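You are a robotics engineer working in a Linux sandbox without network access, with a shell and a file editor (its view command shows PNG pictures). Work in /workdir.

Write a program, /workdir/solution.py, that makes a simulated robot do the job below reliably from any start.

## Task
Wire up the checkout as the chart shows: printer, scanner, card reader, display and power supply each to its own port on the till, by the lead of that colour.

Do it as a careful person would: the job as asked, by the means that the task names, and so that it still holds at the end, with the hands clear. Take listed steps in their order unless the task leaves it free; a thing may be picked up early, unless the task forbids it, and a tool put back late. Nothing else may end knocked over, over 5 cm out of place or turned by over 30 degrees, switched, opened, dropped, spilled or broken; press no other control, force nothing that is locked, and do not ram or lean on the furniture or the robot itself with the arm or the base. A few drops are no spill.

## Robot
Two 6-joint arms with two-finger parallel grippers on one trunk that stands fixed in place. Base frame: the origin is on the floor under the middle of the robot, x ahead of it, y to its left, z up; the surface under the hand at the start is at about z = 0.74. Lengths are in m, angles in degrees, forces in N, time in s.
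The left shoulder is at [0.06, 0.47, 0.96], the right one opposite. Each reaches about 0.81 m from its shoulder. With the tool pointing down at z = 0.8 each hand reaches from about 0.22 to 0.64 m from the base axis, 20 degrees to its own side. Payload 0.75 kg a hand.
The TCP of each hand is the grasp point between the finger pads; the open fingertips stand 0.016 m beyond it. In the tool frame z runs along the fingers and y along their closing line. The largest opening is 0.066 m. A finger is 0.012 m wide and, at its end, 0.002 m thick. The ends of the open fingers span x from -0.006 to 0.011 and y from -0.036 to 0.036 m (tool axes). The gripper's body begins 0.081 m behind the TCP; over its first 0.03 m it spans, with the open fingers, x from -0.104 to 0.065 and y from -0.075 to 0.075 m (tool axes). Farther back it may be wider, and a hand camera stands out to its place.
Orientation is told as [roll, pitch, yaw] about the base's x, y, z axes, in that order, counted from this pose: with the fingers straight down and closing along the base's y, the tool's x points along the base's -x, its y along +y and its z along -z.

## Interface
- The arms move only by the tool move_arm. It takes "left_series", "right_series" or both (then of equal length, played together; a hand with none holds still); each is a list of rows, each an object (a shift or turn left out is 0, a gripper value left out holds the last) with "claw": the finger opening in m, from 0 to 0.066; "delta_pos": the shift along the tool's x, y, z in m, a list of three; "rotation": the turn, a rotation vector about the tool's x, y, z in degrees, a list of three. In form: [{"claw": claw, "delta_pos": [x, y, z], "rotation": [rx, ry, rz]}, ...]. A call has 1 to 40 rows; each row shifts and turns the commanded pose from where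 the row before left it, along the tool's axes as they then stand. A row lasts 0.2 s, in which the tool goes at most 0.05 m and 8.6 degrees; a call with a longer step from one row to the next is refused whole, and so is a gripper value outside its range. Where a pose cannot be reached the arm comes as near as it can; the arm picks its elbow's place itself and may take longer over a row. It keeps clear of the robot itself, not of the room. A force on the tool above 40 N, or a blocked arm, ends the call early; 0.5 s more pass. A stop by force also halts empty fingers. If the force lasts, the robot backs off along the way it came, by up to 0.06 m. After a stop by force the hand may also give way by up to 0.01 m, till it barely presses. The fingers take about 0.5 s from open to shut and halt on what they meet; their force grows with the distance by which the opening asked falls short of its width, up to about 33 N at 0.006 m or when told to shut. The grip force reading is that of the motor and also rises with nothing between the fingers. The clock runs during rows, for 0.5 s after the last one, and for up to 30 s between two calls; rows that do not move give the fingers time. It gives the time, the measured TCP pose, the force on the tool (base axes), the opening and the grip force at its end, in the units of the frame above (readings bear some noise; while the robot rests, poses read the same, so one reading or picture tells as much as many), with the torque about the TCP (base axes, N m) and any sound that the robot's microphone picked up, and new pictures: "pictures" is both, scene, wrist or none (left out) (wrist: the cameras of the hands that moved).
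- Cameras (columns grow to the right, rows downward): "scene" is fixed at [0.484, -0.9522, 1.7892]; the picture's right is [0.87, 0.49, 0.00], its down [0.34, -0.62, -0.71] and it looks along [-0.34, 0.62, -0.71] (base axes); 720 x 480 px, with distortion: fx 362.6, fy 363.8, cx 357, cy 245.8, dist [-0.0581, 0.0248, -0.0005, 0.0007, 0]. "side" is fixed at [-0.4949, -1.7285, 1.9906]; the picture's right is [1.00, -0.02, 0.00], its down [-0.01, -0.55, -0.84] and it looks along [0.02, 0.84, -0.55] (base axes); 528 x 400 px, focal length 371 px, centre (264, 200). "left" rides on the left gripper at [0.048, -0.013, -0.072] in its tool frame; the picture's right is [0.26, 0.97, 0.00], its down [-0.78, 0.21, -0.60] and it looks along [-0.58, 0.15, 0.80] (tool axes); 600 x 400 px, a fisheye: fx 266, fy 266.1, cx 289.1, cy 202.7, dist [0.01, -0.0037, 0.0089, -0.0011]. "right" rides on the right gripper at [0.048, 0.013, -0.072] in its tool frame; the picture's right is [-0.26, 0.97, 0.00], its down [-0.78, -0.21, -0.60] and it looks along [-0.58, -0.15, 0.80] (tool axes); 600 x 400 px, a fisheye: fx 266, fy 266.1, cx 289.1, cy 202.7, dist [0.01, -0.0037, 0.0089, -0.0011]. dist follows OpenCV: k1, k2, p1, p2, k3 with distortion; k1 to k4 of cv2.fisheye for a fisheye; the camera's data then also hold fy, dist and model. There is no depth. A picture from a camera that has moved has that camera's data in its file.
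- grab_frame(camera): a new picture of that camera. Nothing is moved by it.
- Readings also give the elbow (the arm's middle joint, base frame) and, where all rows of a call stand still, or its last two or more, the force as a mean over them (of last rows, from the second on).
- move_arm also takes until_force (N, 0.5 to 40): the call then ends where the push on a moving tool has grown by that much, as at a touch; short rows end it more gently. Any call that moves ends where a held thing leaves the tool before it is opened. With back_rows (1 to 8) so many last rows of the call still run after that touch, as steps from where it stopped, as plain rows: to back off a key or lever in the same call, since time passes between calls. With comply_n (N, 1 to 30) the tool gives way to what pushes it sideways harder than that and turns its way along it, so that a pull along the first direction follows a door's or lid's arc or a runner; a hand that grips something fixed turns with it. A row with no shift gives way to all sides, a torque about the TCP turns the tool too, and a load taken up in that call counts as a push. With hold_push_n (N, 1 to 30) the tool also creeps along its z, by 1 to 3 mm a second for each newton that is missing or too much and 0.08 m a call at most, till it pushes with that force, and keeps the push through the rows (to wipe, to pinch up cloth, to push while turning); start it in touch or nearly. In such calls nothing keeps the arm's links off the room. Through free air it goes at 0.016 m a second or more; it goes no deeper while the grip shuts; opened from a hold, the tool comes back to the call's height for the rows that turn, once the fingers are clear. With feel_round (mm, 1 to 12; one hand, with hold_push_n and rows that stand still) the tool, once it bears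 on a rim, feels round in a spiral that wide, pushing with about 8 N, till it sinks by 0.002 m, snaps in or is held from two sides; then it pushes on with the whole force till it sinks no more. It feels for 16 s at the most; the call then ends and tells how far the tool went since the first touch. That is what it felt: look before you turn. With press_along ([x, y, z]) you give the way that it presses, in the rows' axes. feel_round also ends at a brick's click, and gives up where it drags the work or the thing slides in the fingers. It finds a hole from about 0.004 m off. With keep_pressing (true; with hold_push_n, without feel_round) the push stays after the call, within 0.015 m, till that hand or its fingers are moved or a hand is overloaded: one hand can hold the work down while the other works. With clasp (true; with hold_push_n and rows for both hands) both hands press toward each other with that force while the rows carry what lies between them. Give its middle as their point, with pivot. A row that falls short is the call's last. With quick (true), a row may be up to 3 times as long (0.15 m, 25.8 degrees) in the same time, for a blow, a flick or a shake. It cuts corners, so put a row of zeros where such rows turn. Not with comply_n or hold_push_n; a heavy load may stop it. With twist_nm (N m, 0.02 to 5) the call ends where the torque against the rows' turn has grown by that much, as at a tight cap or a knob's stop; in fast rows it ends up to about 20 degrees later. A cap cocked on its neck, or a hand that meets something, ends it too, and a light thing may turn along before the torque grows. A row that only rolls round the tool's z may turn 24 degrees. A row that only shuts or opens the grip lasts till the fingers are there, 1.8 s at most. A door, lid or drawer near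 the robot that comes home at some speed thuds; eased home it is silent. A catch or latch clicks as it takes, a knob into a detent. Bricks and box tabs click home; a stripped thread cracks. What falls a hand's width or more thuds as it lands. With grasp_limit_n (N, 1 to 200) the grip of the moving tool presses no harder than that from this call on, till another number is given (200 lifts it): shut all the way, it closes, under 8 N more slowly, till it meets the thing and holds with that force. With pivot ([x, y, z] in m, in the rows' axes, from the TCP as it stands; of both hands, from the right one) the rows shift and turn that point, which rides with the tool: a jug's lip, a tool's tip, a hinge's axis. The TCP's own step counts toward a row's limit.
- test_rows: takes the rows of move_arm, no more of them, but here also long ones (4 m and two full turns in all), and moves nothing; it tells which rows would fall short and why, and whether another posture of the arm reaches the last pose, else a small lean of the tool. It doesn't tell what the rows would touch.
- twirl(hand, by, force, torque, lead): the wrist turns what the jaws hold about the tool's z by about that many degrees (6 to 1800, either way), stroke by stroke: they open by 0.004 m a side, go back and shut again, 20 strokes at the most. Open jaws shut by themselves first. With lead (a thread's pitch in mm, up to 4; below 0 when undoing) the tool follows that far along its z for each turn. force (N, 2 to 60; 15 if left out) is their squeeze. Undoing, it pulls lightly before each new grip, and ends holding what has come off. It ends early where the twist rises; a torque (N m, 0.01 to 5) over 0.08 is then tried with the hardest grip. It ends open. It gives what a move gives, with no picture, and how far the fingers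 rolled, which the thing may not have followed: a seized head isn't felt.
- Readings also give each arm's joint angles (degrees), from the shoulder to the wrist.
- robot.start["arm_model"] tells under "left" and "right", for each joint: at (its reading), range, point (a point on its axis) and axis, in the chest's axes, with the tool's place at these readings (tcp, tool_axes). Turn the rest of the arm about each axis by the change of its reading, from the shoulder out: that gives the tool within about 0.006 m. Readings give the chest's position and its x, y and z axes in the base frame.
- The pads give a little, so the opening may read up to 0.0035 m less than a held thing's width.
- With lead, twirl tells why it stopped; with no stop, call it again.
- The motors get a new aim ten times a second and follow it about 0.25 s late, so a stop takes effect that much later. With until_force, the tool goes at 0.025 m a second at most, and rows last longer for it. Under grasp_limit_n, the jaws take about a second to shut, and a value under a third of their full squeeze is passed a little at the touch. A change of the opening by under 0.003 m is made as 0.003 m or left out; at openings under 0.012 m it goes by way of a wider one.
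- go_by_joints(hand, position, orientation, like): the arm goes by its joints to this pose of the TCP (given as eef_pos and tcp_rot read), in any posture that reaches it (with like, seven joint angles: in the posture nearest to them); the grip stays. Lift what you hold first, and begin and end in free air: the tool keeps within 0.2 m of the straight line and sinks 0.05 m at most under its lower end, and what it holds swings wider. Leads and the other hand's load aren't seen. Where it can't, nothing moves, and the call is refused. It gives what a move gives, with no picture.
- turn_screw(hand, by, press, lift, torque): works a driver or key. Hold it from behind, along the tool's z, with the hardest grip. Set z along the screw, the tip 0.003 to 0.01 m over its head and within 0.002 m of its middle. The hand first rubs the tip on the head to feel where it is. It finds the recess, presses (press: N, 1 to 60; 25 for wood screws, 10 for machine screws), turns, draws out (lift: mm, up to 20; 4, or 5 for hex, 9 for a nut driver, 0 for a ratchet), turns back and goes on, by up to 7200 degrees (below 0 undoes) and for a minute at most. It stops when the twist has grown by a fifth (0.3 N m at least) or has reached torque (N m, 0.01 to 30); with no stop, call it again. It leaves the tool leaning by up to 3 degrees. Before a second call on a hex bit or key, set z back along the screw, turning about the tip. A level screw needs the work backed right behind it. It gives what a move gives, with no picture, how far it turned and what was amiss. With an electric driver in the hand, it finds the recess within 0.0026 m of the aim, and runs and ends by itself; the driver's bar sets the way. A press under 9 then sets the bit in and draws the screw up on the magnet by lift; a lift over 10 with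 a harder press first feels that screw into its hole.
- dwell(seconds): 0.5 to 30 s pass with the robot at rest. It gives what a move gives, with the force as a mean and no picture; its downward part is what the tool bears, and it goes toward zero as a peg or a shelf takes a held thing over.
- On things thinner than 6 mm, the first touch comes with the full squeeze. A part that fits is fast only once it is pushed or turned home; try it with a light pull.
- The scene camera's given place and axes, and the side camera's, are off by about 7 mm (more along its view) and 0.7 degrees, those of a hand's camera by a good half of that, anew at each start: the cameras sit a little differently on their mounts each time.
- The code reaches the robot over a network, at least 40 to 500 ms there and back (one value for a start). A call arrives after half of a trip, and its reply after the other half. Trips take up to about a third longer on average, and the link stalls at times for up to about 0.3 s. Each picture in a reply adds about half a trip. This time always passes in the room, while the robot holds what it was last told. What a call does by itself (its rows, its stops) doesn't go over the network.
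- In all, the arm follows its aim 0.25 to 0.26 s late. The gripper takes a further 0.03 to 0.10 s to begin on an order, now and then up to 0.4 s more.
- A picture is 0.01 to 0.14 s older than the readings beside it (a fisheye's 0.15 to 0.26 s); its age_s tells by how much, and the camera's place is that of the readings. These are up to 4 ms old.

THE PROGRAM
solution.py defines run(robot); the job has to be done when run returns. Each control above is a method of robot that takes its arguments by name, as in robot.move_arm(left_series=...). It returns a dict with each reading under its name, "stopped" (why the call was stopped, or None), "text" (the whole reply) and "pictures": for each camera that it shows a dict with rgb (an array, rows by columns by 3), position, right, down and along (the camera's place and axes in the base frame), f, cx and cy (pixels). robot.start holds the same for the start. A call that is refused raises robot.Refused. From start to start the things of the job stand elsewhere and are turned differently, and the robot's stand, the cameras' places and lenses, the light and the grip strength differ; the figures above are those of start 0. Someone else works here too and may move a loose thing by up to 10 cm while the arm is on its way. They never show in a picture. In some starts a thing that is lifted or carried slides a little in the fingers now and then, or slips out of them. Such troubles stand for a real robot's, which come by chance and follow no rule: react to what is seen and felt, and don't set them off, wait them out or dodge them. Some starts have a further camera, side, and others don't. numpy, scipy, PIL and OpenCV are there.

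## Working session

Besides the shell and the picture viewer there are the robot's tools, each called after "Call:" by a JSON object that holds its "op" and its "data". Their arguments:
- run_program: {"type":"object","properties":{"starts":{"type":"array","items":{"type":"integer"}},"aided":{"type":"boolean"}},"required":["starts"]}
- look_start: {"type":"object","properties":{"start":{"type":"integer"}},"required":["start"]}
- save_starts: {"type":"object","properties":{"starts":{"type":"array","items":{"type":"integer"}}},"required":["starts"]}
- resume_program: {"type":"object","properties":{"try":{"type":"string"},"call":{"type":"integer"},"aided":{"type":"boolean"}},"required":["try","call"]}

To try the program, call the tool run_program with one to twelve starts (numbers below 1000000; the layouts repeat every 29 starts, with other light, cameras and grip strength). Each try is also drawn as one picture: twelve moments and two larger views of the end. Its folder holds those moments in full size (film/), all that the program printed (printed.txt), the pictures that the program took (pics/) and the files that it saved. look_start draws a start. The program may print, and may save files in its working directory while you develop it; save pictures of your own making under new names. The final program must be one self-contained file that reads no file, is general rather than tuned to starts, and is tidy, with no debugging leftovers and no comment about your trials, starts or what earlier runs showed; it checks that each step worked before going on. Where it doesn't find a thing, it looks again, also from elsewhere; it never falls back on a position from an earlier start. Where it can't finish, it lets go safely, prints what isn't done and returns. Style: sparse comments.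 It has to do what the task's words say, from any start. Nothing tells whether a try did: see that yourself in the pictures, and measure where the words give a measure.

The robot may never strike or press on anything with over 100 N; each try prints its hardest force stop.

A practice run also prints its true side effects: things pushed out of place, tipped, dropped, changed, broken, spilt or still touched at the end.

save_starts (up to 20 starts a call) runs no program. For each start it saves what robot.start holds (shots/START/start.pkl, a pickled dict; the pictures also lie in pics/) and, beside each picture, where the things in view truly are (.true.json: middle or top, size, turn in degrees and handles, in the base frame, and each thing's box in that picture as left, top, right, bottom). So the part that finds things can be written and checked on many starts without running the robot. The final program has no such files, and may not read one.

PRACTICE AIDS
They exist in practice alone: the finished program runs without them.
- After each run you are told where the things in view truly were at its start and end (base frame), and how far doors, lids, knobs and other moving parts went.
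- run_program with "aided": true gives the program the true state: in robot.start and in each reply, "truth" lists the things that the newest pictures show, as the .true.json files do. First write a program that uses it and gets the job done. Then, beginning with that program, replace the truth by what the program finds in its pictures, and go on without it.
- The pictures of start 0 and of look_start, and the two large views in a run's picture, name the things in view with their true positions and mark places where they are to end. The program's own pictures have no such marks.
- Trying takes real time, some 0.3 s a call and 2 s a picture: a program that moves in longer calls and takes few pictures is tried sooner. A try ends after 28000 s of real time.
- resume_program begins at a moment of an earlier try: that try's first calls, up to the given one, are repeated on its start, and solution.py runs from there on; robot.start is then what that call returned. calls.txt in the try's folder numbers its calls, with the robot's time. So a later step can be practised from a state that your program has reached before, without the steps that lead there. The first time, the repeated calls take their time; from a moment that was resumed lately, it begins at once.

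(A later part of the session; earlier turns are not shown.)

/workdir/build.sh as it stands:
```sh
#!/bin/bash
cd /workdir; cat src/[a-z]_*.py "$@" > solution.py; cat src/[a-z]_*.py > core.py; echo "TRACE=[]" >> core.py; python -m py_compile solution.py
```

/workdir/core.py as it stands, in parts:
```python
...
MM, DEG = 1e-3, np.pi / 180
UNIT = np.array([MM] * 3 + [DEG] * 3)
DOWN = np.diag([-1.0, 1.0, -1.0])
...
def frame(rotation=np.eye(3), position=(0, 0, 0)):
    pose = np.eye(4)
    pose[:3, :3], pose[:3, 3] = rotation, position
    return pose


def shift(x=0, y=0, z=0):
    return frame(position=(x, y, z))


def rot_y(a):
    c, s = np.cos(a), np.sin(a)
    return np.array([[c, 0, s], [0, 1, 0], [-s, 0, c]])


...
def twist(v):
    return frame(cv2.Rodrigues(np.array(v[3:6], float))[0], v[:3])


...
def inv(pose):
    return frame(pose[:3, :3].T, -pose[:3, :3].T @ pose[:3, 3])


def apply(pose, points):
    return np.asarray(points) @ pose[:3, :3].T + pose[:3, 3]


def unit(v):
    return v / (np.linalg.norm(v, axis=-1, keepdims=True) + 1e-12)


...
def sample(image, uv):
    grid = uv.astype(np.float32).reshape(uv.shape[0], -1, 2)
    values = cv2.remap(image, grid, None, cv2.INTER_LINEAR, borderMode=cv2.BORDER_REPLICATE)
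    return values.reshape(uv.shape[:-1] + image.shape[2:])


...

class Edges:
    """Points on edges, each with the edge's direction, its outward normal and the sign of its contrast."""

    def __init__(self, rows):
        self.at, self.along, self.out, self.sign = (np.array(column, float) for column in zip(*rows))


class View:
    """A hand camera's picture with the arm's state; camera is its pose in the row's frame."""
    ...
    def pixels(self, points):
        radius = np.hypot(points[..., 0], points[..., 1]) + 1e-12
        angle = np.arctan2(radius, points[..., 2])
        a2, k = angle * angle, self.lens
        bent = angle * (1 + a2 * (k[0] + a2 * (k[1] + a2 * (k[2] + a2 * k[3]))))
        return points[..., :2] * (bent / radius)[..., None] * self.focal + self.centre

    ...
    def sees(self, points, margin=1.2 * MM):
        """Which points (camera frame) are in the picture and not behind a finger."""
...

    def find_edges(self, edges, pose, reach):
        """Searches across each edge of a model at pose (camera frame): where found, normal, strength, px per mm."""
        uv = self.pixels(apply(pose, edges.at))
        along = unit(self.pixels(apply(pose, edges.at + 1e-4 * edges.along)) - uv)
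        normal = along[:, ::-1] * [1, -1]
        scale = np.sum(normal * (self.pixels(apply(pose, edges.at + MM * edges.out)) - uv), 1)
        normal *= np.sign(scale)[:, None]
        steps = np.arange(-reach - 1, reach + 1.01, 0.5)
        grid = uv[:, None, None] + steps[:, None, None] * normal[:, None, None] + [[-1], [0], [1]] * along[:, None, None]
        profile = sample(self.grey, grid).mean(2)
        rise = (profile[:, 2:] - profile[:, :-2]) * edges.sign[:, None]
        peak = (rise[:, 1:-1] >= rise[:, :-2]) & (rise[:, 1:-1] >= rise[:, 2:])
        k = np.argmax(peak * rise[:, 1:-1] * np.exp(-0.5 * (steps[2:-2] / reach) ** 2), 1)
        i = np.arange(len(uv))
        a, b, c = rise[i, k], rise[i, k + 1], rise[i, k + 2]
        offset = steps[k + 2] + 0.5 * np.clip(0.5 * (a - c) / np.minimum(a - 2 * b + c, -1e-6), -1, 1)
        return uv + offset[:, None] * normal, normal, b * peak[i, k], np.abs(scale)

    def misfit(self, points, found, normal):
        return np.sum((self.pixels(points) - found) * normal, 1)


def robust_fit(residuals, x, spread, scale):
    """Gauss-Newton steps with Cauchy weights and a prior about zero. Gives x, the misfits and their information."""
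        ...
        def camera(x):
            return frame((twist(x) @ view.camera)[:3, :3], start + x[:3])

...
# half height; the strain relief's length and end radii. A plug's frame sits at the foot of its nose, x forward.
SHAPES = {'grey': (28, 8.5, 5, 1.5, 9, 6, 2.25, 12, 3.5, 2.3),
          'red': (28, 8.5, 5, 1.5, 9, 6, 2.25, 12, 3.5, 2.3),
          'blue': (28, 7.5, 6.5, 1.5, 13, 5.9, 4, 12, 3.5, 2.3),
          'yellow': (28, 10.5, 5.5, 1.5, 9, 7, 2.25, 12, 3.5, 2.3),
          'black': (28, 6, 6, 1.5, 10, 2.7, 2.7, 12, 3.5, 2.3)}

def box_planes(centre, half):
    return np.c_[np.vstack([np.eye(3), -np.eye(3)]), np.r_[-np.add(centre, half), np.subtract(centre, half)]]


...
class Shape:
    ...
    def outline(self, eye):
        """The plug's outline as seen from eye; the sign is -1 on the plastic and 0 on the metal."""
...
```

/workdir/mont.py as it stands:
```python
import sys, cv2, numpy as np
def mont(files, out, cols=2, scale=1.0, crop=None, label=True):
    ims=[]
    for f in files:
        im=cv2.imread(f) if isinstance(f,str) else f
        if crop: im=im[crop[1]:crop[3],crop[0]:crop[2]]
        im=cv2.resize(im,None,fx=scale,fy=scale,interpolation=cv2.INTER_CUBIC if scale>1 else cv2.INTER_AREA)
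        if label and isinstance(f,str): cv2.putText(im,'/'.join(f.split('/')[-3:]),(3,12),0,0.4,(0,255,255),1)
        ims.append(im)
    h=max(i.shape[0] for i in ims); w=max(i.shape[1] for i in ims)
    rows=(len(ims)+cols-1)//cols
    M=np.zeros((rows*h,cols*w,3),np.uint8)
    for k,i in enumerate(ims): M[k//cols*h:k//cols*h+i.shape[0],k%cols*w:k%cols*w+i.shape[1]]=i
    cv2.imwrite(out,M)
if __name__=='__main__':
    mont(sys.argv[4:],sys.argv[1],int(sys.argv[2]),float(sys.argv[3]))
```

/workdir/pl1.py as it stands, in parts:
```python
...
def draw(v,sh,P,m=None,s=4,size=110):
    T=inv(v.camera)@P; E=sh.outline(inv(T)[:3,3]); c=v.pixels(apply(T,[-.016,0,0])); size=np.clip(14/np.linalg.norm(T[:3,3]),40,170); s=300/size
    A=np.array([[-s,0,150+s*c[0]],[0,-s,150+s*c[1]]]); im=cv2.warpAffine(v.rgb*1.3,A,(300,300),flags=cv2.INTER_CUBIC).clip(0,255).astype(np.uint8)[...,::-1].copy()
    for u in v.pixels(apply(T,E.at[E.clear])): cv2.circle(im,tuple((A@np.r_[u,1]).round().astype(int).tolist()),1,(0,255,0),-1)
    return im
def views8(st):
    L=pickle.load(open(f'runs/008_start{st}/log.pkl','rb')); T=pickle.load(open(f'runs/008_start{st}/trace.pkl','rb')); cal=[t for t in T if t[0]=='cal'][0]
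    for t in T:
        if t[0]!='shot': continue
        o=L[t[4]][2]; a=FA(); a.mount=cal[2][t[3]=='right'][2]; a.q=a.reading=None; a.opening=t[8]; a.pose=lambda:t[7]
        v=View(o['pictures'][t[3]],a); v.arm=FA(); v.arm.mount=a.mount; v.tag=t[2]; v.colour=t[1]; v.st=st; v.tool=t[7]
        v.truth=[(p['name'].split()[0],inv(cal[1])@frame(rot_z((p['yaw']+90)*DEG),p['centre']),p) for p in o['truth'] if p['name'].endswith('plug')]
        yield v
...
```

View /workdir/v/a.png

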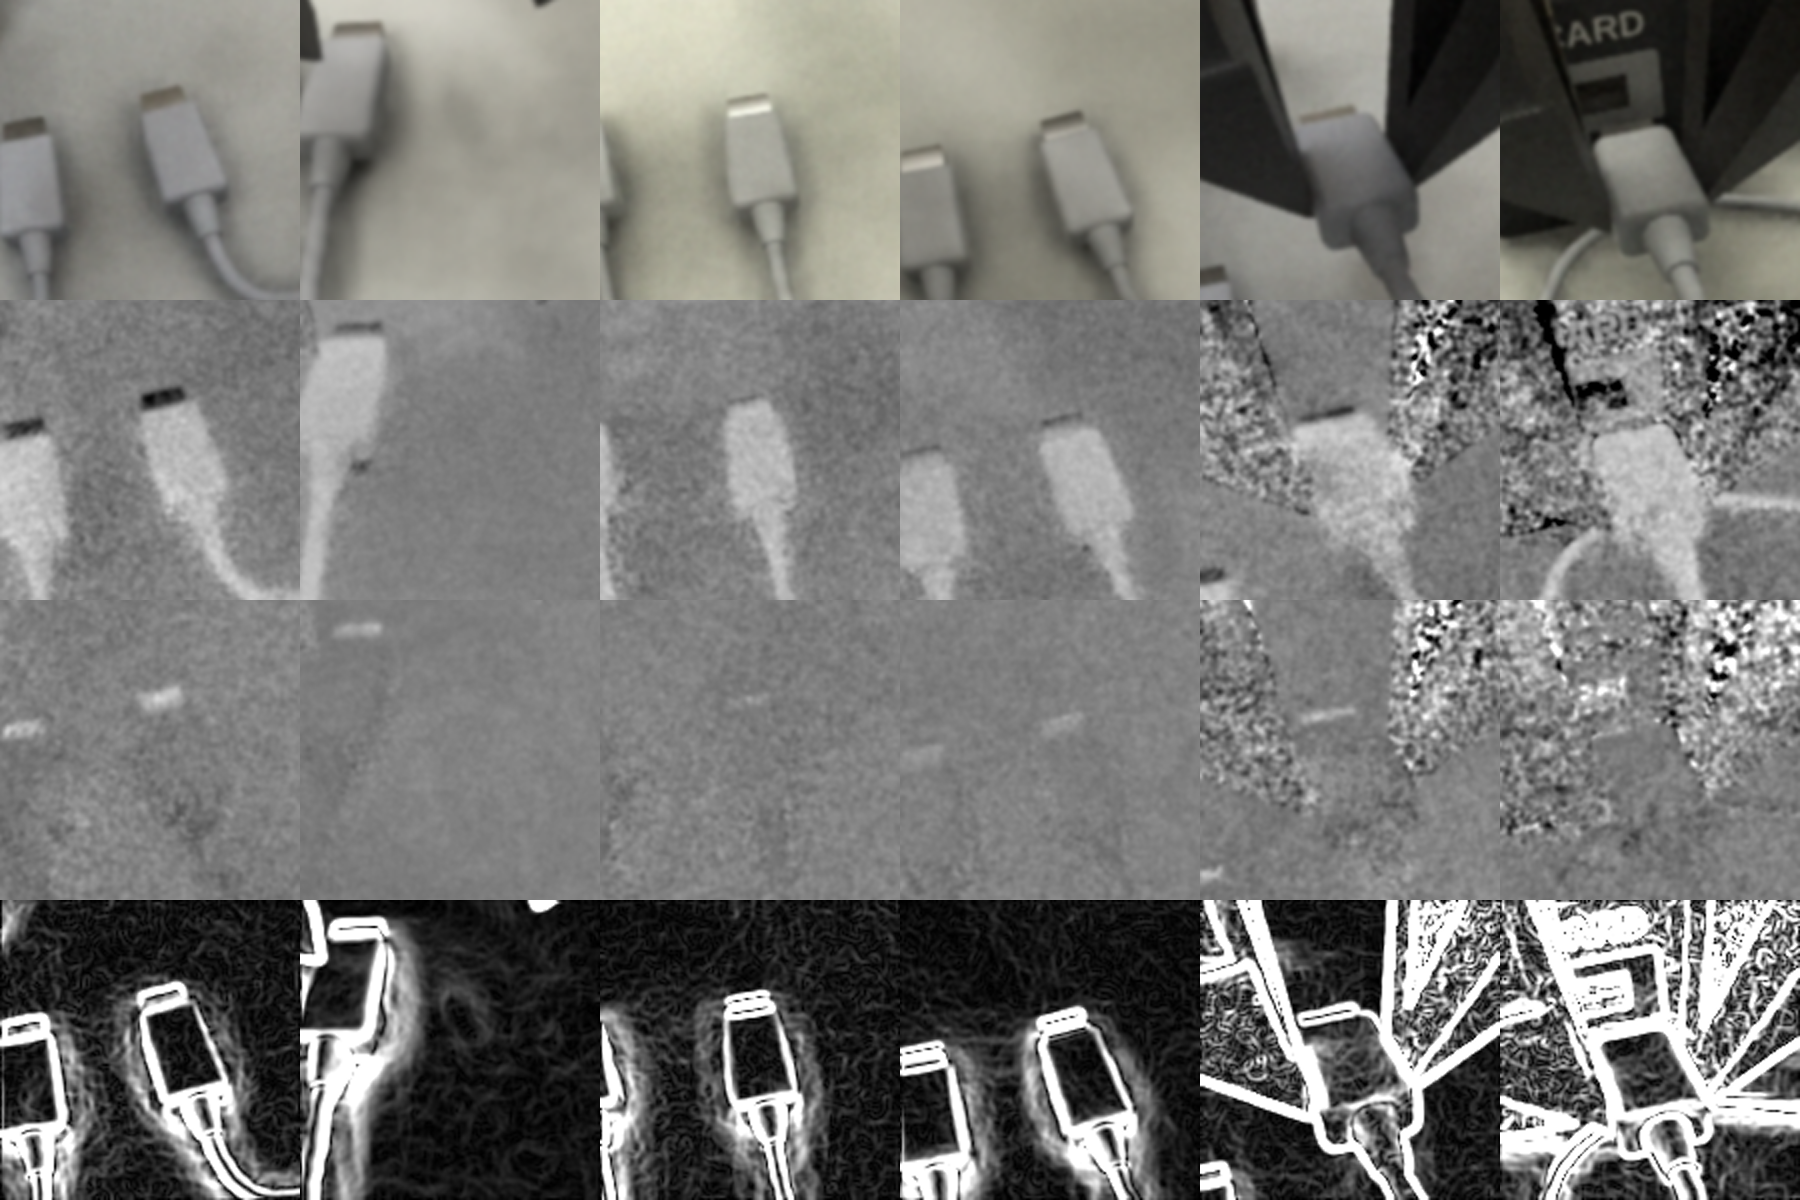

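```bash
cd /workdir; python - <<'E'
import re
s=open('src/c_zplug.py').read()
s=s[:s.index("SHAPES = ")]+'''SHAPES = {'grey': (29.8, 8.4, 5, 2, 9, 6.05, 2, 10, 4.2, 2.75),
          'red': (29.8, 8.4, 5, 2, 9, 6.05, 2, 10, 4.2, 2.75),
          'blue': (29.8, 7.45, 6.5, 2.1, 13, 5.95, 3.6, 10, 4.2, 2.75),
          'yellow': (29.8, 10.4, 5.5, 2.1, 9, 7, 1.8, 10, 4.2, 2.75),
          'black': (29.8, 5.9, 6, 2.1, 10, 2.7, 2.7, 10, 4.2, 2.75)}
'''+s[s.index("\n\ndef box_planes"):]
s+='''

PLUGS = {colour: Shape(colour, sizes) for colour, sizes in SHAPES.items()}
TABLE = np.stack(np.meshgrid(np.arange(-0.25, -0.02, 0.01), np.arange(-0.5, 0.5, 0.01), 0), -1).reshape(-1, 3)


def likeness(view, colour):
    """How much each pixel looks like a lead of this colour: about 0 for the bare table, 1 for the lead."""
    points = apply(inv(view.camera), TABLE)
    points = points[view.sees(points)]
    points = points[np.argsort(np.linalg.norm(points, axis=1))[:500]]
    white = np.median(sample(view.rgb, view.pixels(points))[:], 0) if len(points) else np.full(3, view.grey.mean())
    red, green, blue = np.moveaxis(view.rgb / white.astype(np.float32), -1, 0)
    value = np.maximum(np.maximum(red, green), blue) + 0.03
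    if colour == 'grey':
        tint = cv2.GaussianBlur((blue - (red + green) / 2) / value / 0.055, (0, 0), 0.7)
        plain = np.clip((value - 0.22) / 0.12, 0, 1) * np.clip(3 - np.abs(red - green) / value / 0.03, 0, 1)
        return np.clip(np.minimum(tint, 4.5 - tint), -0.3, 1.2) * plain
    if colour == 'black':
        return np.clip((0.7 - value) / 0.35, 0, 1) * np.clip(2 - np.ptp([red, green, blue], axis=0) / 0.08, 0, 1)
    lead = {'red': red - 1.6 * green, 'yellow': np.minimum(0.8 * red, green) - blue, 'blue': blue - green}[colour]
    return np.clip(lead / value / 0.3, 0, 1)


def plug_edges(view, like, edges, pose, reach, faint):
    """Like View.find_edges, for colour edges at which the likeness falls off outward."""
    uv, normal, grid, steps, _ = view.across(edges, pose, reach + 2)
    colours, alike = sample(view.rgb, grid).mean(2), sample(like, grid).mean(2)
    rise = np.linalg.norm(colours[:, 2:] - colours[:, :-2], axis=-1)
    plastic = edges.sign[:, None] < 0
    if faint:
        rise = np.where(plastic, 0.4 * rise + 60 * (alike[:, :-2] - alike[:, 2:]), rise)
    fall = np.where(plastic, np.clip(2 * (alike[:, :-8] - alike[:, 8:]), 0, 1), 1)
    offset, strength = best_peak(rise[:, 2:-2], steps[4:-4], reach, fall)
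    return uv + offset[:, None] * normal, normal, strength


def track_plug(view, like, shape, pose, spread, reaches=(5, 3, 2)):
    """Refines a plug's pose (camera frame) on its outline. Gives it, and the edges met and looked for."""
    x, middle = np.zeros(6), shift(-shape.length / 2)
    before, after = pose @ middle, inv(middle)
    for reach in reaches:
        pose = before @ twist(x * UNIT) @ after
        edges = shape.outline(inv(pose)[:3, 3])
        uv, normal, strength = plug_edges(view, like, edges, pose, reach, shape.colour == 'grey')
        visible = edges.clear & view.sees(apply(pose, edges.at), 0.2 * MM)
        use = visible & (strength > 4)
        if use.sum() < 12:
            return pose, 0, max(visible.sum(), 1)
        x, r, information = robust_fit(lambda x: view.misfit(apply(before @ twist(x * UNIT) @ after, edges.at[use]),
                                                   uv[use], normal[use]), x, spread, max(reach / 6, 0.4))
    view.info = information + np.diag(spread ** -2.0)
    return before @ twist(x * UNIT) @ after, np.sum(np.abs(r) < 0.9), visible.sum()


def search_plug(view, like, shape, pose, shifts, turns):
    """Among turns (twists about its middle) and shifts of a pose (camera frame), where a plug shows best."""
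    middle, best = shift(-shape.length / 2), (-np.inf, pose)
    gap = 2 * np.linalg.norm(pose[:3, 3]) / view.focal[0]
    for turn in turns:
        turned = pose @ middle @ twist(turn) @ inv(middle)
        edges = shape.outline(inv(turned)[:3, 3])
        use = edges.clear & (edges.sign < 0)
        inner, outer = (sample(like, view.pixels(apply(turned, edges.at[use] + s * edges.out[use] + shifts[:, None])))
                        for s in (-gap, gap))
        score = (inner - outer).mean(1)
        if score.max() > best[0]:
            best = score.max(), turned @ shift(*shifts[score.argmax()])
    return best


def lattice(*axes):
    return np.stack(np.meshgrid(*axes), -1).reshape(-1, len(axes))
'''
open('src/c_zplug.py','w').write(s)
s=open('src/b_view.py').read()
a=s.index("    def find_edges"); b=s.index("    def misfit")
s=s[:a]+'''    def across(self, edges, pose, reach):
        """For a model at pose (camera frame): its pixels, normals, search lines, their steps, and pixels per mm."""
        uv = self.pixels(apply(pose, edges.at))
        along = unit(self.pixels(apply(pose, edges.at + 1e-4 * edges.along)) - uv)
        normal = along[:, ::-1] * [1, -1]
        scale = np.sum(normal * (self.pixels(apply(pose, edges.at + MM * edges.out)) - uv), 1)
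        normal *= np.sign(scale)[:, None]
        steps = np.arange(-reach, reach + 0.01, 0.5)
        grid = uv[:, None, None] + steps[:, None, None] * normal[:, None, None] + [[-1], [0], [1]] * along[:, None, None]
        return uv, normal, grid, steps, np.abs(scale)

    def find_edges(self, edges, pose, reach):
        """Where the model's edges are found in the picture, their normals, strengths and pixels per mm."""
        uv, normal, grid, steps, scale = self.across(edges, pose, reach + 1)
        profile = sample(self.grey, grid).mean(2)
        offset, strength = best_peak((profile[:, 2:] - profile[:, :-2]) * edges.sign[:, None], steps[2:-2], reach)
        return uv + offset[:, None] * normal, normal, strength, scale

'''+s[b:]
s=s.replace("class Edges:",'''def best_peak(rise, steps, reach, trust=1.0):
    """The place and height of each row's best peak, favouring the middle."""
    a, b, c = rise[:, :-2], rise[:, 1:-1], rise[:, 2:]
    height = ((b >= a) & (b >= c)) * b * trust
    pick = np.arange(len(rise)), np.argmax(height * np.exp(-0.5 * (steps / reach) ** 2), 1)
    a, b, c = a[pick], b[pick], c[pick]
    return steps[pick[1]] + 0.5 * np.clip(0.5 * (a - c) / np.minimum(a - 2 * b + c, -1e-6), -1, 1), height[pick]


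class Edges:''')
open('src/b_view.py','w').write(s)
E
./build.sh
cat > pl3.py <<'E'
from core import *
from pl1 import views8,draw,mont
np.set_printoptions(precision=1,suppress=True,linewidth=200)
ims=[]
for st in (29,30,41,42):
    P=None
    for v in views8(st):
        c=v.colour; sh=PLUGS[c]
        if v.tag in ('high','after'): continue
        like=likeness(v,c); C=inv(v.camera)
        if v.tag=='hover':
            P=min([t for t in v.truth if t[0]==c],key=lambda t:np.linalg.norm(t[1][:2,3]-v.tool[:2,3])); P=P[1]@shift(P[2]['size'][2]/2-sh.nose); P[2,3]=sh.half_height
        if v.tag in ('hover','low','down'):
            sc,T=search_plug(v,like,sh,C@P,lattice(np.arange(-10,10.1),np.arange(-10,10.1),[0])*MM,lattice(0,0,0,0,0,np.arange(-9,10,3))*DEG) if 0 else search_plug(v,like,sh,C@P,lattice(np.arange(-10,10.1),np.arange(-10,10.1),[0])*MM,[[0,0,0,0,0,a*DEG] for a in range(-9,10,3)])
            T,m,n=track_plug(v,like,sh,T,np.array([3,3,1.,1,1,4])); P=v.camera@T; out=np.r_[P[:3,3]/MM,Rotation.from_matrix(P[:3,:3]).as_euler('xyz',degrees=True)]
        else:
            G=inv(frame(rot_y(-25*DEG)@DOWN)); 
            if v.tag=='shut':
                H=frame(G[:3,:3],(inv(v.tool)@P)[:3,3]*[1,0,1])
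            sc,T=search_plug(v,like,sh,inv(v.arm.mount)@H,lattice(np.arange(-3,3.1),[0],np.arange(-2,2.1))*MM,[[0,0,0,0,a*DEG,0] for a in range(-6,7,3)])
            T,m,n=track_plug(v,like,sh,T,np.array([3,.5,2.,1.5,4,1.5])); H1=inv(G)@v.arm.mount@T
            A=np.array([[0,0,1,0,-0.024*DEG/MM,0]]); sd=np.sqrt(A@np.linalg.inv(v.info)@A.T)[0,0]
            out=np.r_[apply(H1,[sh.nose,0,0])/MM,Rotation.from_matrix(H1[:3,:3]).as_euler('xyz',degrees=True),sd]
        if st in (29,42) or c in('grey','black'): print(st,c,v.tag,round(sc,2),m,n,out)
        if (c=='grey' or (c=='black' and st==42)): ims.append(draw(v,sh,v.camera@T))
mont(ims,'v/a.png',7,.85)
E
python pl3.py
```

```text
29 red hover 0.98 59 60 [-114.2  359.3    6.     0.3    1.2  114.8]
29 red low 1.0 60 60 [-114.4  359.3    6.4    0.1    1.6  114.8]
29 red down 0.97 55 57 [-113.9  359.     6.9    0.3    1.9  115. ]
29 red shut 0.9 47 47 [ 15.5   0.4 -14.2   1.2   1.9   0.8   0.1]
29 red lift 0.92 47 47 [ 15.    0.2 -14.    0.4   2.4   0.6   0.1]
29 red near 0.69 39 48 [ 15.    0.3 -13.8   0.5   2.5   1.1   0.2]
29 red stand 0.77 43 49 [ 15.    0.2 -13.8   0.7   2.3   0.9   0.1]
29 yellow hover 0.89 61 61 [-191.4  103.     5.4    0.5    0.2  -93. ]
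29 yellow low 0.93 56 56 [-191.3  103.2    6.     0.7    1.3  -92.8]
29 yellow down 0.78 41 51 [-190.9  102.3    6.2    1.3    0.9  -92.7]
29 yellow shut 0.59 32 45 [ 26.6   0.4 -13.   -0.    1.4   0.9   0.1]
29 yellow lift 0.6 34 47 [ 26.7   0.3 -13.    0.    1.5   0.7   0.1]
29 yellow near 0.54 30 47 [ 26.8   0.1 -13.1   0.2   1.1   0.2   0.1]
29 yellow stand 0.54 28 46 [ 26.7   0.2 -13.1   0.2   1.3   0.3   0.2]
29 blue hover 0.87 49 56 [-192.8 -133.3    6.1   -0.8    1.4   82.8]
29 blue low 0.84 51 55 [-192.1 -132.2    5.4   -1.9    2.3   82.5]
29 blue down 0.69 41 52 [-190.9 -129.3    4.7   -2.3    0.8   82.9]
29 blue shut 0.54 31 38 [ 22.5  -0.1 -14.5   0.1   1.2   0.4   0.2]
29 blue lift 0.56 38 42 [ 22.2  -0.  -14.4  -0.    1.5   0.3   0.1]
29 blue near 0.5 36 41 [ 22.1   0.  -14.3   0.2   1.3   0.6   0.2]
29 blue stand 0.5 35 44 [ 21.6   0.1 -14.2  -0.4   2.3   0.4   0.2]
29 grey hover 0.63 49 59 [ -74.6 -295.5    4.    -0.3    0.6  -61.3]
29 grey low 0.58 46 56 [ -74.3 -295.5    4.3   -1.     0.5  -61.8]
29 grey down 0.61 36 51 [ -73.9 -297.9    3.9   -0.8    0.5  -62.5]
29 grey shut 0.22 20 30 [ 28.6  -0.2 -15.8   1.   -0.2   1.    0.6]
29 grey lift 0.56 31 34 [ 26.4  -0.6 -14.5  -0.1   1.7  -0.9   0.2]
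29 grey near 0.67 32 36 [ 26.   -0.8 -14.1  -0.4   2.5  -1.5   0.3]
29 grey stand 0.7 33 35 [ 26.2  -0.8 -14.3  -0.6   3.   -1.7   0.2]
30 grey hover 0.49 45 58 [-160.9 -366.5    4.4    0.4    0.5 -107. ]
30 grey low 0.51 32 54 [-160.6 -367.4    5.4    0.2    0.5 -107.6]
30 grey down 0.46 34 44 [-159.6 -364.7    7.9    0.3    1.7 -106.4]Traceback (most recent call last):
  File "/workdir/pl3.py", line 22, in <module>
    A=np.array([[0,0,1,0,-0.024*DEG/MM,0]]); sd=np.sqrt(A@np.linalg.inv(v.info)@A.T)[0,0]
                                                                        ^^^^^^
AttributeError: 'View' object has no attribute 'info'
```

View /workdir/v/a.png

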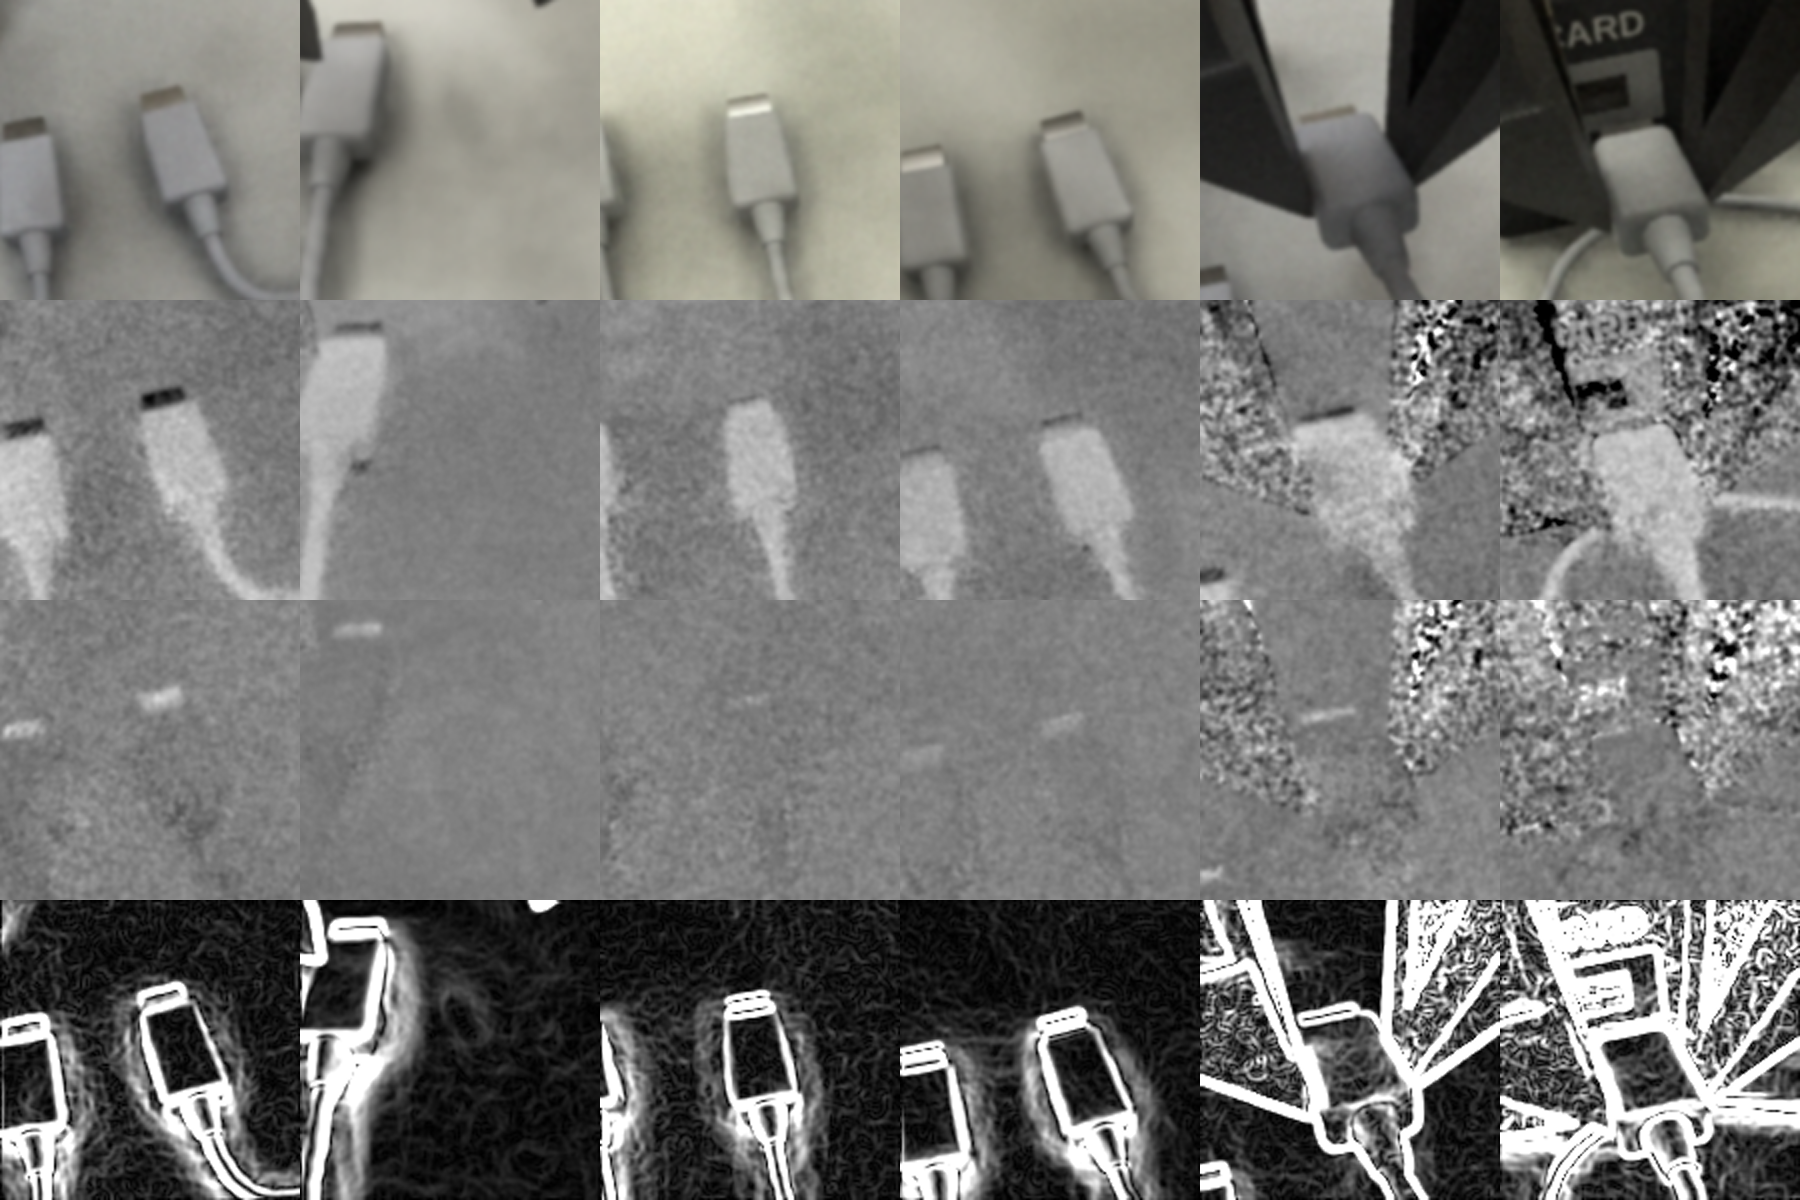

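```bash
cd /workdir && ls && cat build.sh && wc -l src/*.py && cat src/a_geom.py src/b_view.py
```

```text
__pycache__
arm1.py
arm2.py
arm3.py
arm4.py
arm5.py
ba.py
ba2.py
ba3.pkl
ba3.py
ba_views.pkl
base.py
build.sh
cal_finger.py
cal_mask.py
core.py
e1.py
geo.py
kin.py
lag1.py
lag2.py
lag3.py
mont.py
mounts.pkl
pics
pl1.py
pl2.py
pl3.py
plot.py
poses.pkl
rec.py
row.py
rowS.npy
runs
s1.py
s2.py
s3.py
shots
solution.py
src
start0
t1.py
v
vis.py
x1.py
#!/bin/bash
cd /workdir; cat src/[a-z]_*.py "$@" > solution.py; cat src/[a-z]_*.py > core.py; echo "TRACE=[]" >> core.py; python -m py_compile solution.py
  127 src/a_geom.py
  124 src/b_view.py
  126 src/c_row.py
  133 src/c_zplug.py
  132 src/d_arm.py
   66 src/e_job.py
  708 total
"""Wires up the checkout: each lead is found, taken by its plugs and pushed into its two sockets.

All places are kept in the frame of the row of devices: its origin is on the table below the till's
middle port, x goes into the devices, y to the left and z up. The hand cameras measure that frame.
"""
from itertools import combinations

import cv2
import numpy as np
from scipy.optimize import least_squares
from scipy.spatial import ConvexHull
from scipy.spatial.transform import Rotation

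MM, DEG = 1e-3, np.pi / 180
UNIT = np.array([MM] * 3 + [DEG] * 3)
DOWN = np.diag([-1.0, 1.0, -1.0])


# ---- Geometry ----

def frame(rotation=np.eye(3), position=(0, 0, 0)):
    pose = np.eye(4)
    pose[:3, :3], pose[:3, 3] = rotation, position
    return pose


def shift(x=0, y=0, z=0):
    return frame(position=(x, y, z))


def rot_y(a):
    c, s = np.cos(a), np.sin(a)
    return np.array([[c, 0, s], [0, 1, 0], [-s, 0, c]])


def rot_z(a):
    c, s = np.cos(a), np.sin(a)
    return np.array([[c, -s, 0], [s, c, 0], [0, 0, 1]])


def twist(v):
    return frame(cv2.Rodrigues(np.array(v[3:6], float))[0], v[:3])


def untwist(pose):
    return np.r_[pose[:3, 3], Rotation.from_matrix(pose[:3, :3]).as_rotvec()]


def inv(pose):
    return frame(pose[:3, :3].T, -pose[:3, :3].T @ pose[:3, 3])


def apply(pose, points):
    return np.asarray(points) @ pose[:3, :3].T + pose[:3, 3]


def unit(v):
    return v / (np.linalg.norm(v, axis=-1, keepdims=True) + 1e-12)


def orthonormal(columns):
    u, _, vt = np.linalg.svd(np.array(columns, float).T)
    return u @ vt


def hand_pose(position, pitch=0, yaw=0):
    return frame(rot_z(yaw * DEG) @ rot_y(pitch * DEG) @ DOWN, position)


def between(a, b, u):
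    turn = untwist(inv(a) @ b) * [0, 0, 0, u, u, u]
    return frame((a @ twist(turn))[:3, :3], a[:3, 3] + u * (b[:3, 3] - a[:3, 3]))


def linearise(f, n):
    r = f(np.zeros(n))
    return r, np.stack([(f(step) - r) / 1e-3 for step in np.eye(n) * 1e-3], 1)


# ---- Kinematics (base frame; side is +1 for the left arm, -1 for the right) ----

UPPER_ARM, FOREARM, HAND = np.array([0.0596, 0, 0.3]), 0.3, 0.1998
LIMITS = np.array([[-175, -104, 2, -175, -105, -175], [175, 70, 178, 175, 126, 175]]) * DEG


def chain(side, q):
    """The tool's pose, and a point on each joint's axis with the axis."""
    shoulder = np.array([0.06, 0.47 * side, 0.96])
    r1 = rot_z(-side * q[0])
    r3 = r1 @ rot_y(q[1] + q[2])
    r4 = r3 @ rot_z(-side * q[3])
    r6 = r4 @ rot_y(q[4]) @ rot_z(-side * q[5])
    elbow = shoulder + r1 @ rot_y(q[1]) @ UPPER_ARM
    wrist = elbow + r3[:, 2] * FOREARM
    axes = [[0, 0, -side], r1[:, 1], r1[:, 1], -side * r3[:, 2], r4[:, 1], -side * r6[:, 2]]
    return frame(r6, wrist + r6[:, 2] * HAND), np.array([shoulder] * 2 + [elbow] + [wrist] * 3), np.array(axes)


def forward(side, q):
    return chain(side, q)[0]


def inverse(side, pose):
    """Joint angles for a pose; beyond its reach the arm is stretched toward it."""
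    w = pose[:3, 3] - pose[:3, 2] * HAND - [0.06, 0.47 * side, 0.96]
    upper, bend = np.linalg.norm(UPPER_ARM), np.arctan2(UPPER_ARM[0], UPPER_ARM[2])
    elbow = np.arccos(np.clip((w @ w - upper ** 2 - FOREARM ** 2) / (2 * upper * FOREARM), -1, 1))
    azimuth = np.arctan2(w[1], w[0])
    q2 = np.arctan2(np.hypot(w[0], w[1]), w[2]) - bend
    q2 -= np.arctan2(FOREARM * np.sin(elbow), upper + FOREARM * np.cos(elbow))
    m = (rot_z(azimuth) @ rot_y(q2 + elbow + bend)).T @ pose[:3, :3]
    return np.array([-side * azimuth, q2, elbow + bend, -side * np.arctan2(m[1, 2], m[0, 2]),
                     np.arccos(np.clip(m[2, 2], -1, 1)), -side * np.arctan2(m[2, 1], -m[2, 0])])


def jacobian(side, q, point):
    _, on_axis, axes = chain(side, q)
    return np.vstack([np.cross(axes, point - on_axis).T, axes.T])


def weight_torques(side, q):
    tool, on_axis, axes = chain(side, q)
    shoulder, elbow, wrist = on_axis[1:4]
    links = [(0.8, 0.3 * shoulder + 0.7 * elbow, 2), (0.7, 0.4 * elbow + 0.6 * wrist, 3),
             (0.65, wrist + 0.09 * tool[:3, 2] - 0.013 * tool[:3, 0], 6)]
    return sum(np.sum(np.cross(at - on_axis, [0, 0, -9.81 * mass]) * axes, 1) * (np.arange(6) < joints)
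               for mass, at, joints in links)


# ---- Pictures ----

def sample(image, uv):
    grid = uv.astype(np.float32).reshape(uv.shape[0], -1, 2)
    values = cv2.remap(image, grid, None, cv2.INTER_LINEAR, borderMode=cv2.BORDER_REPLICATE)
    return values.reshape(uv.shape[:-1] + image.shape[2:])


def blocked(planes, eye, rays, margin=0.0):
    """Which segments from eye to eye + ray pass through the convex solid with these planes."""
    slope = rays @ planes[:, :3].T
    at = (margin - planes[:, :3] @ eye - planes[:, 3]) / np.where(np.abs(slope) < 1e-12, 1e-12, slope)
    return np.where(slope < 0, at, 0).max(-1, initial=0) < np.where(slope > 0, at, 1).min(-1, initial=1)


# One finger in the tool frame (mm), with y counted from its pad.
BLADE = [(-0.65, 0, 15.3), (9, 0, 15.3), (8.6, 1.5, 16), (-0.65, 1.5, 15.3), (-26.1, 7, -54),
         (18, 21.8, -30), (18, 5, -30), (-24, 27, -54), (15, 7, -54)]
KNUCKLE = [(x, y, z) for y in (8, 29) for x, z in ((18, -32), (25, -39), (27, -50), (19, -90), (-24, -90), (-24, -52))]
FINGER = [ConvexHull(np.array(part) * MM).equations for part in (BLADE, KNUCKLE)]
FINGER_EDGES = [((-0.65, -0.09, 15.2), (-26.1, 6.98, -54), (-1, -1, 0), np.linspace(0.03, 0.9, 24)),
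                ((-0.65, -0.09, 15.2), (11, 0.08, 15.47), (0, -1, 1), np.linspace(0.2, 0.8, 5)),
                ((8.6, 0.96, 17.5), (18, 21.75, -30), (1, 1, 1), np.linspace(0.04, 0.6, 16))]


def best_peak(rise, steps, reach, trust=1.0):
    """The place and height of each row's best peak, favouring the middle."""
    a, b, c = rise[:, :-2], rise[:, 1:-1], rise[:, 2:]
    height = ((b >= a) & (b >= c)) * b * trust
    pick = np.arange(len(rise)), np.argmax(height * np.exp(-0.5 * (steps / reach) ** 2), 1)
    a, b, c = a[pick], b[pick], c[pick]
    return steps[pick[1]] + 0.5 * np.clip(0.5 * (a - c) / np.minimum(a - 2 * b + c, -1e-6), -1, 1), height[pick]


class Edges:
    """Points on edges, each with the edge's direction, its outward normal and the sign of its contrast."""

    def __init__(self, rows):
        self.at, self.along, self.out, self.sign = (np.array(column, float) for column in zip(*rows))


class View:
    """A hand camera's picture with the arm's state; camera is its pose in the row's frame."""

    def __init__(self, picture, arm):
        self.rgb = cv2.GaussianBlur(picture['rgb'].astype(np.float32), (0, 0), 0.7)
        self.grey = self.rgb.mean(2)
        self.focal = np.array([picture['f'], picture['fy']])
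        self.centre = np.array([picture['cx'], picture['cy']])
        self.lens = picture['dist']
        self.arm, self.q, self.reading, self.opening = arm, arm.q, arm.reading, arm.opening
        self.camera = arm.pose() @ arm.mount

    def pixels(self, points):
        radius = np.hypot(points[..., 0], points[..., 1]) + 1e-12
        angle = np.arctan2(radius, points[..., 2])
        a2, k = angle * angle, self.lens
        bent = angle * (1 + a2 * (k[0] + a2 * (k[1] + a2 * (k[2] + a2 * k[3]))))
        return points[..., :2] * (bent / radius)[..., None] * self.focal + self.centre

    def framed(self, uv, margin=6):
        inside = (uv > margin).all(-1) & (uv < np.array(self.grey.shape[::-1]) - 1 - margin).all(-1)
        return inside & (np.linalg.norm(uv - self.centre, axis=-1) < 290)

    def sees(self, points, margin=1.2 * MM):
        """Which points (camera frame) are in the picture and not behind a finger."""
        seen = self.framed(self.pixels(points))
        rays = points @ self.arm.mount[:3, :3].T
        for mirror in ([1, 1, 1], [1, -1, 1]):
            for part in FINGER:
                seen &= ~blocked(part, self.arm.mount[:3, 3] * mirror - [0, self.opening / 2, 0], rays * mirror, margin)
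        return seen

    def across(self, edges, pose, reach):
        """For a model at pose (camera frame): its pixels, normals, search lines, their steps, and pixels per mm."""
        uv = self.pixels(apply(pose, edges.at))
        along = unit(self.pixels(apply(pose, edges.at + 1e-4 * edges.along)) - uv)
        normal = along[:, ::-1] * [1, -1]
        scale = np.sum(normal * (self.pixels(apply(pose, edges.at + MM * edges.out)) - uv), 1)
        normal *= np.sign(scale)[:, None]
        steps = np.arange(-reach, reach + 0.01, 0.5)
        grid = uv[:, None, None] + steps[:, None, None] * normal[:, None, None] + [[-1], [0], [1]] * along[:, None, None]
        return uv, normal, grid, steps, np.abs(scale)

    def find_edges(self, edges, pose, reach):
        """Where the model's edges are found in the picture, their normals, strengths and pixels per mm."""
        uv, normal, grid, steps, scale = self.across(edges, pose, reach + 1)
        profile = sample(self.grey, grid).mean(2)
        offset, strength = best_peak((profile[:, 2:] - profile[:, :-2]) * edges.sign[:, None], steps[2:-2], reach)
        return uv + offset[:, None] * normal, normal, strength, scale

    def misfit(self, points, found, normal):
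        return np.sum((self.pixels(points) - found) * normal, 1)


def robust_fit(residuals, x, spread, scale):
    """Gauss-Newton steps with Cauchy weights and a prior about zero. Gives x, the misfits and their information."""
    for _ in range(4):
        r, jac = linearise(lambda d: residuals(x + d), len(x))
        weighted = jac.T / (scale ** 2 + r ** 2)
        x = x - np.linalg.solve(weighted @ jac + np.diag(spread ** -2.0), weighted @ r + x / spread ** 2)
    return x, residuals(x), weighted @ jac


def fit_mount(views, guess):
    """The camera's true place on the hand, from the outlines of the fingers."""
    models = [Edges([((np.add(a, np.subtract(b, a) * u) * MM + [0, view.opening / 2, 0]) * mirror,
                      unit(np.subtract(b, a)) * mirror, np.multiply(out, mirror), 1)
                     for mirror in ([1, 1, 1], [1, -1, 1]) for a, b, out, us in FINGER_EDGES for u in us])
              for view in views]
    x = np.zeros(6)
    for reach in (30, 20, 12, 8, 5, 3, 3):
        found = []
        for view, edges in zip(views, models):
            uv, normal, strength, _ = view.find_edges(edges, inv(guess @ twist(x * UNIT)), reach)
            far_side = (edges.at[:, 1] * guess[1, 3] > 0) & (edges.out[:, 0] <= 0) & (view.opening < 0.03)
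            use = (strength > 8) & view.framed(uv) & ~far_side
            found.append((view, edges.at[use], uv[use], normal[use]))
        x, r, _ = robust_fit(lambda x: np.concatenate([view.misfit(apply(inv(guess @ twist(x * UNIT)), at), uv, normal)
                                                       for view, at, uv, normal in found]),
                             x, np.array([2.5, 2.5, 5, 0.3, 0.3, 0.3]), max(reach / 10, 0.3))
    return guess @ twist(x * UNIT), np.sum(np.abs(r) < 0.5) / sum(len(edges.at) for edges in models)
```

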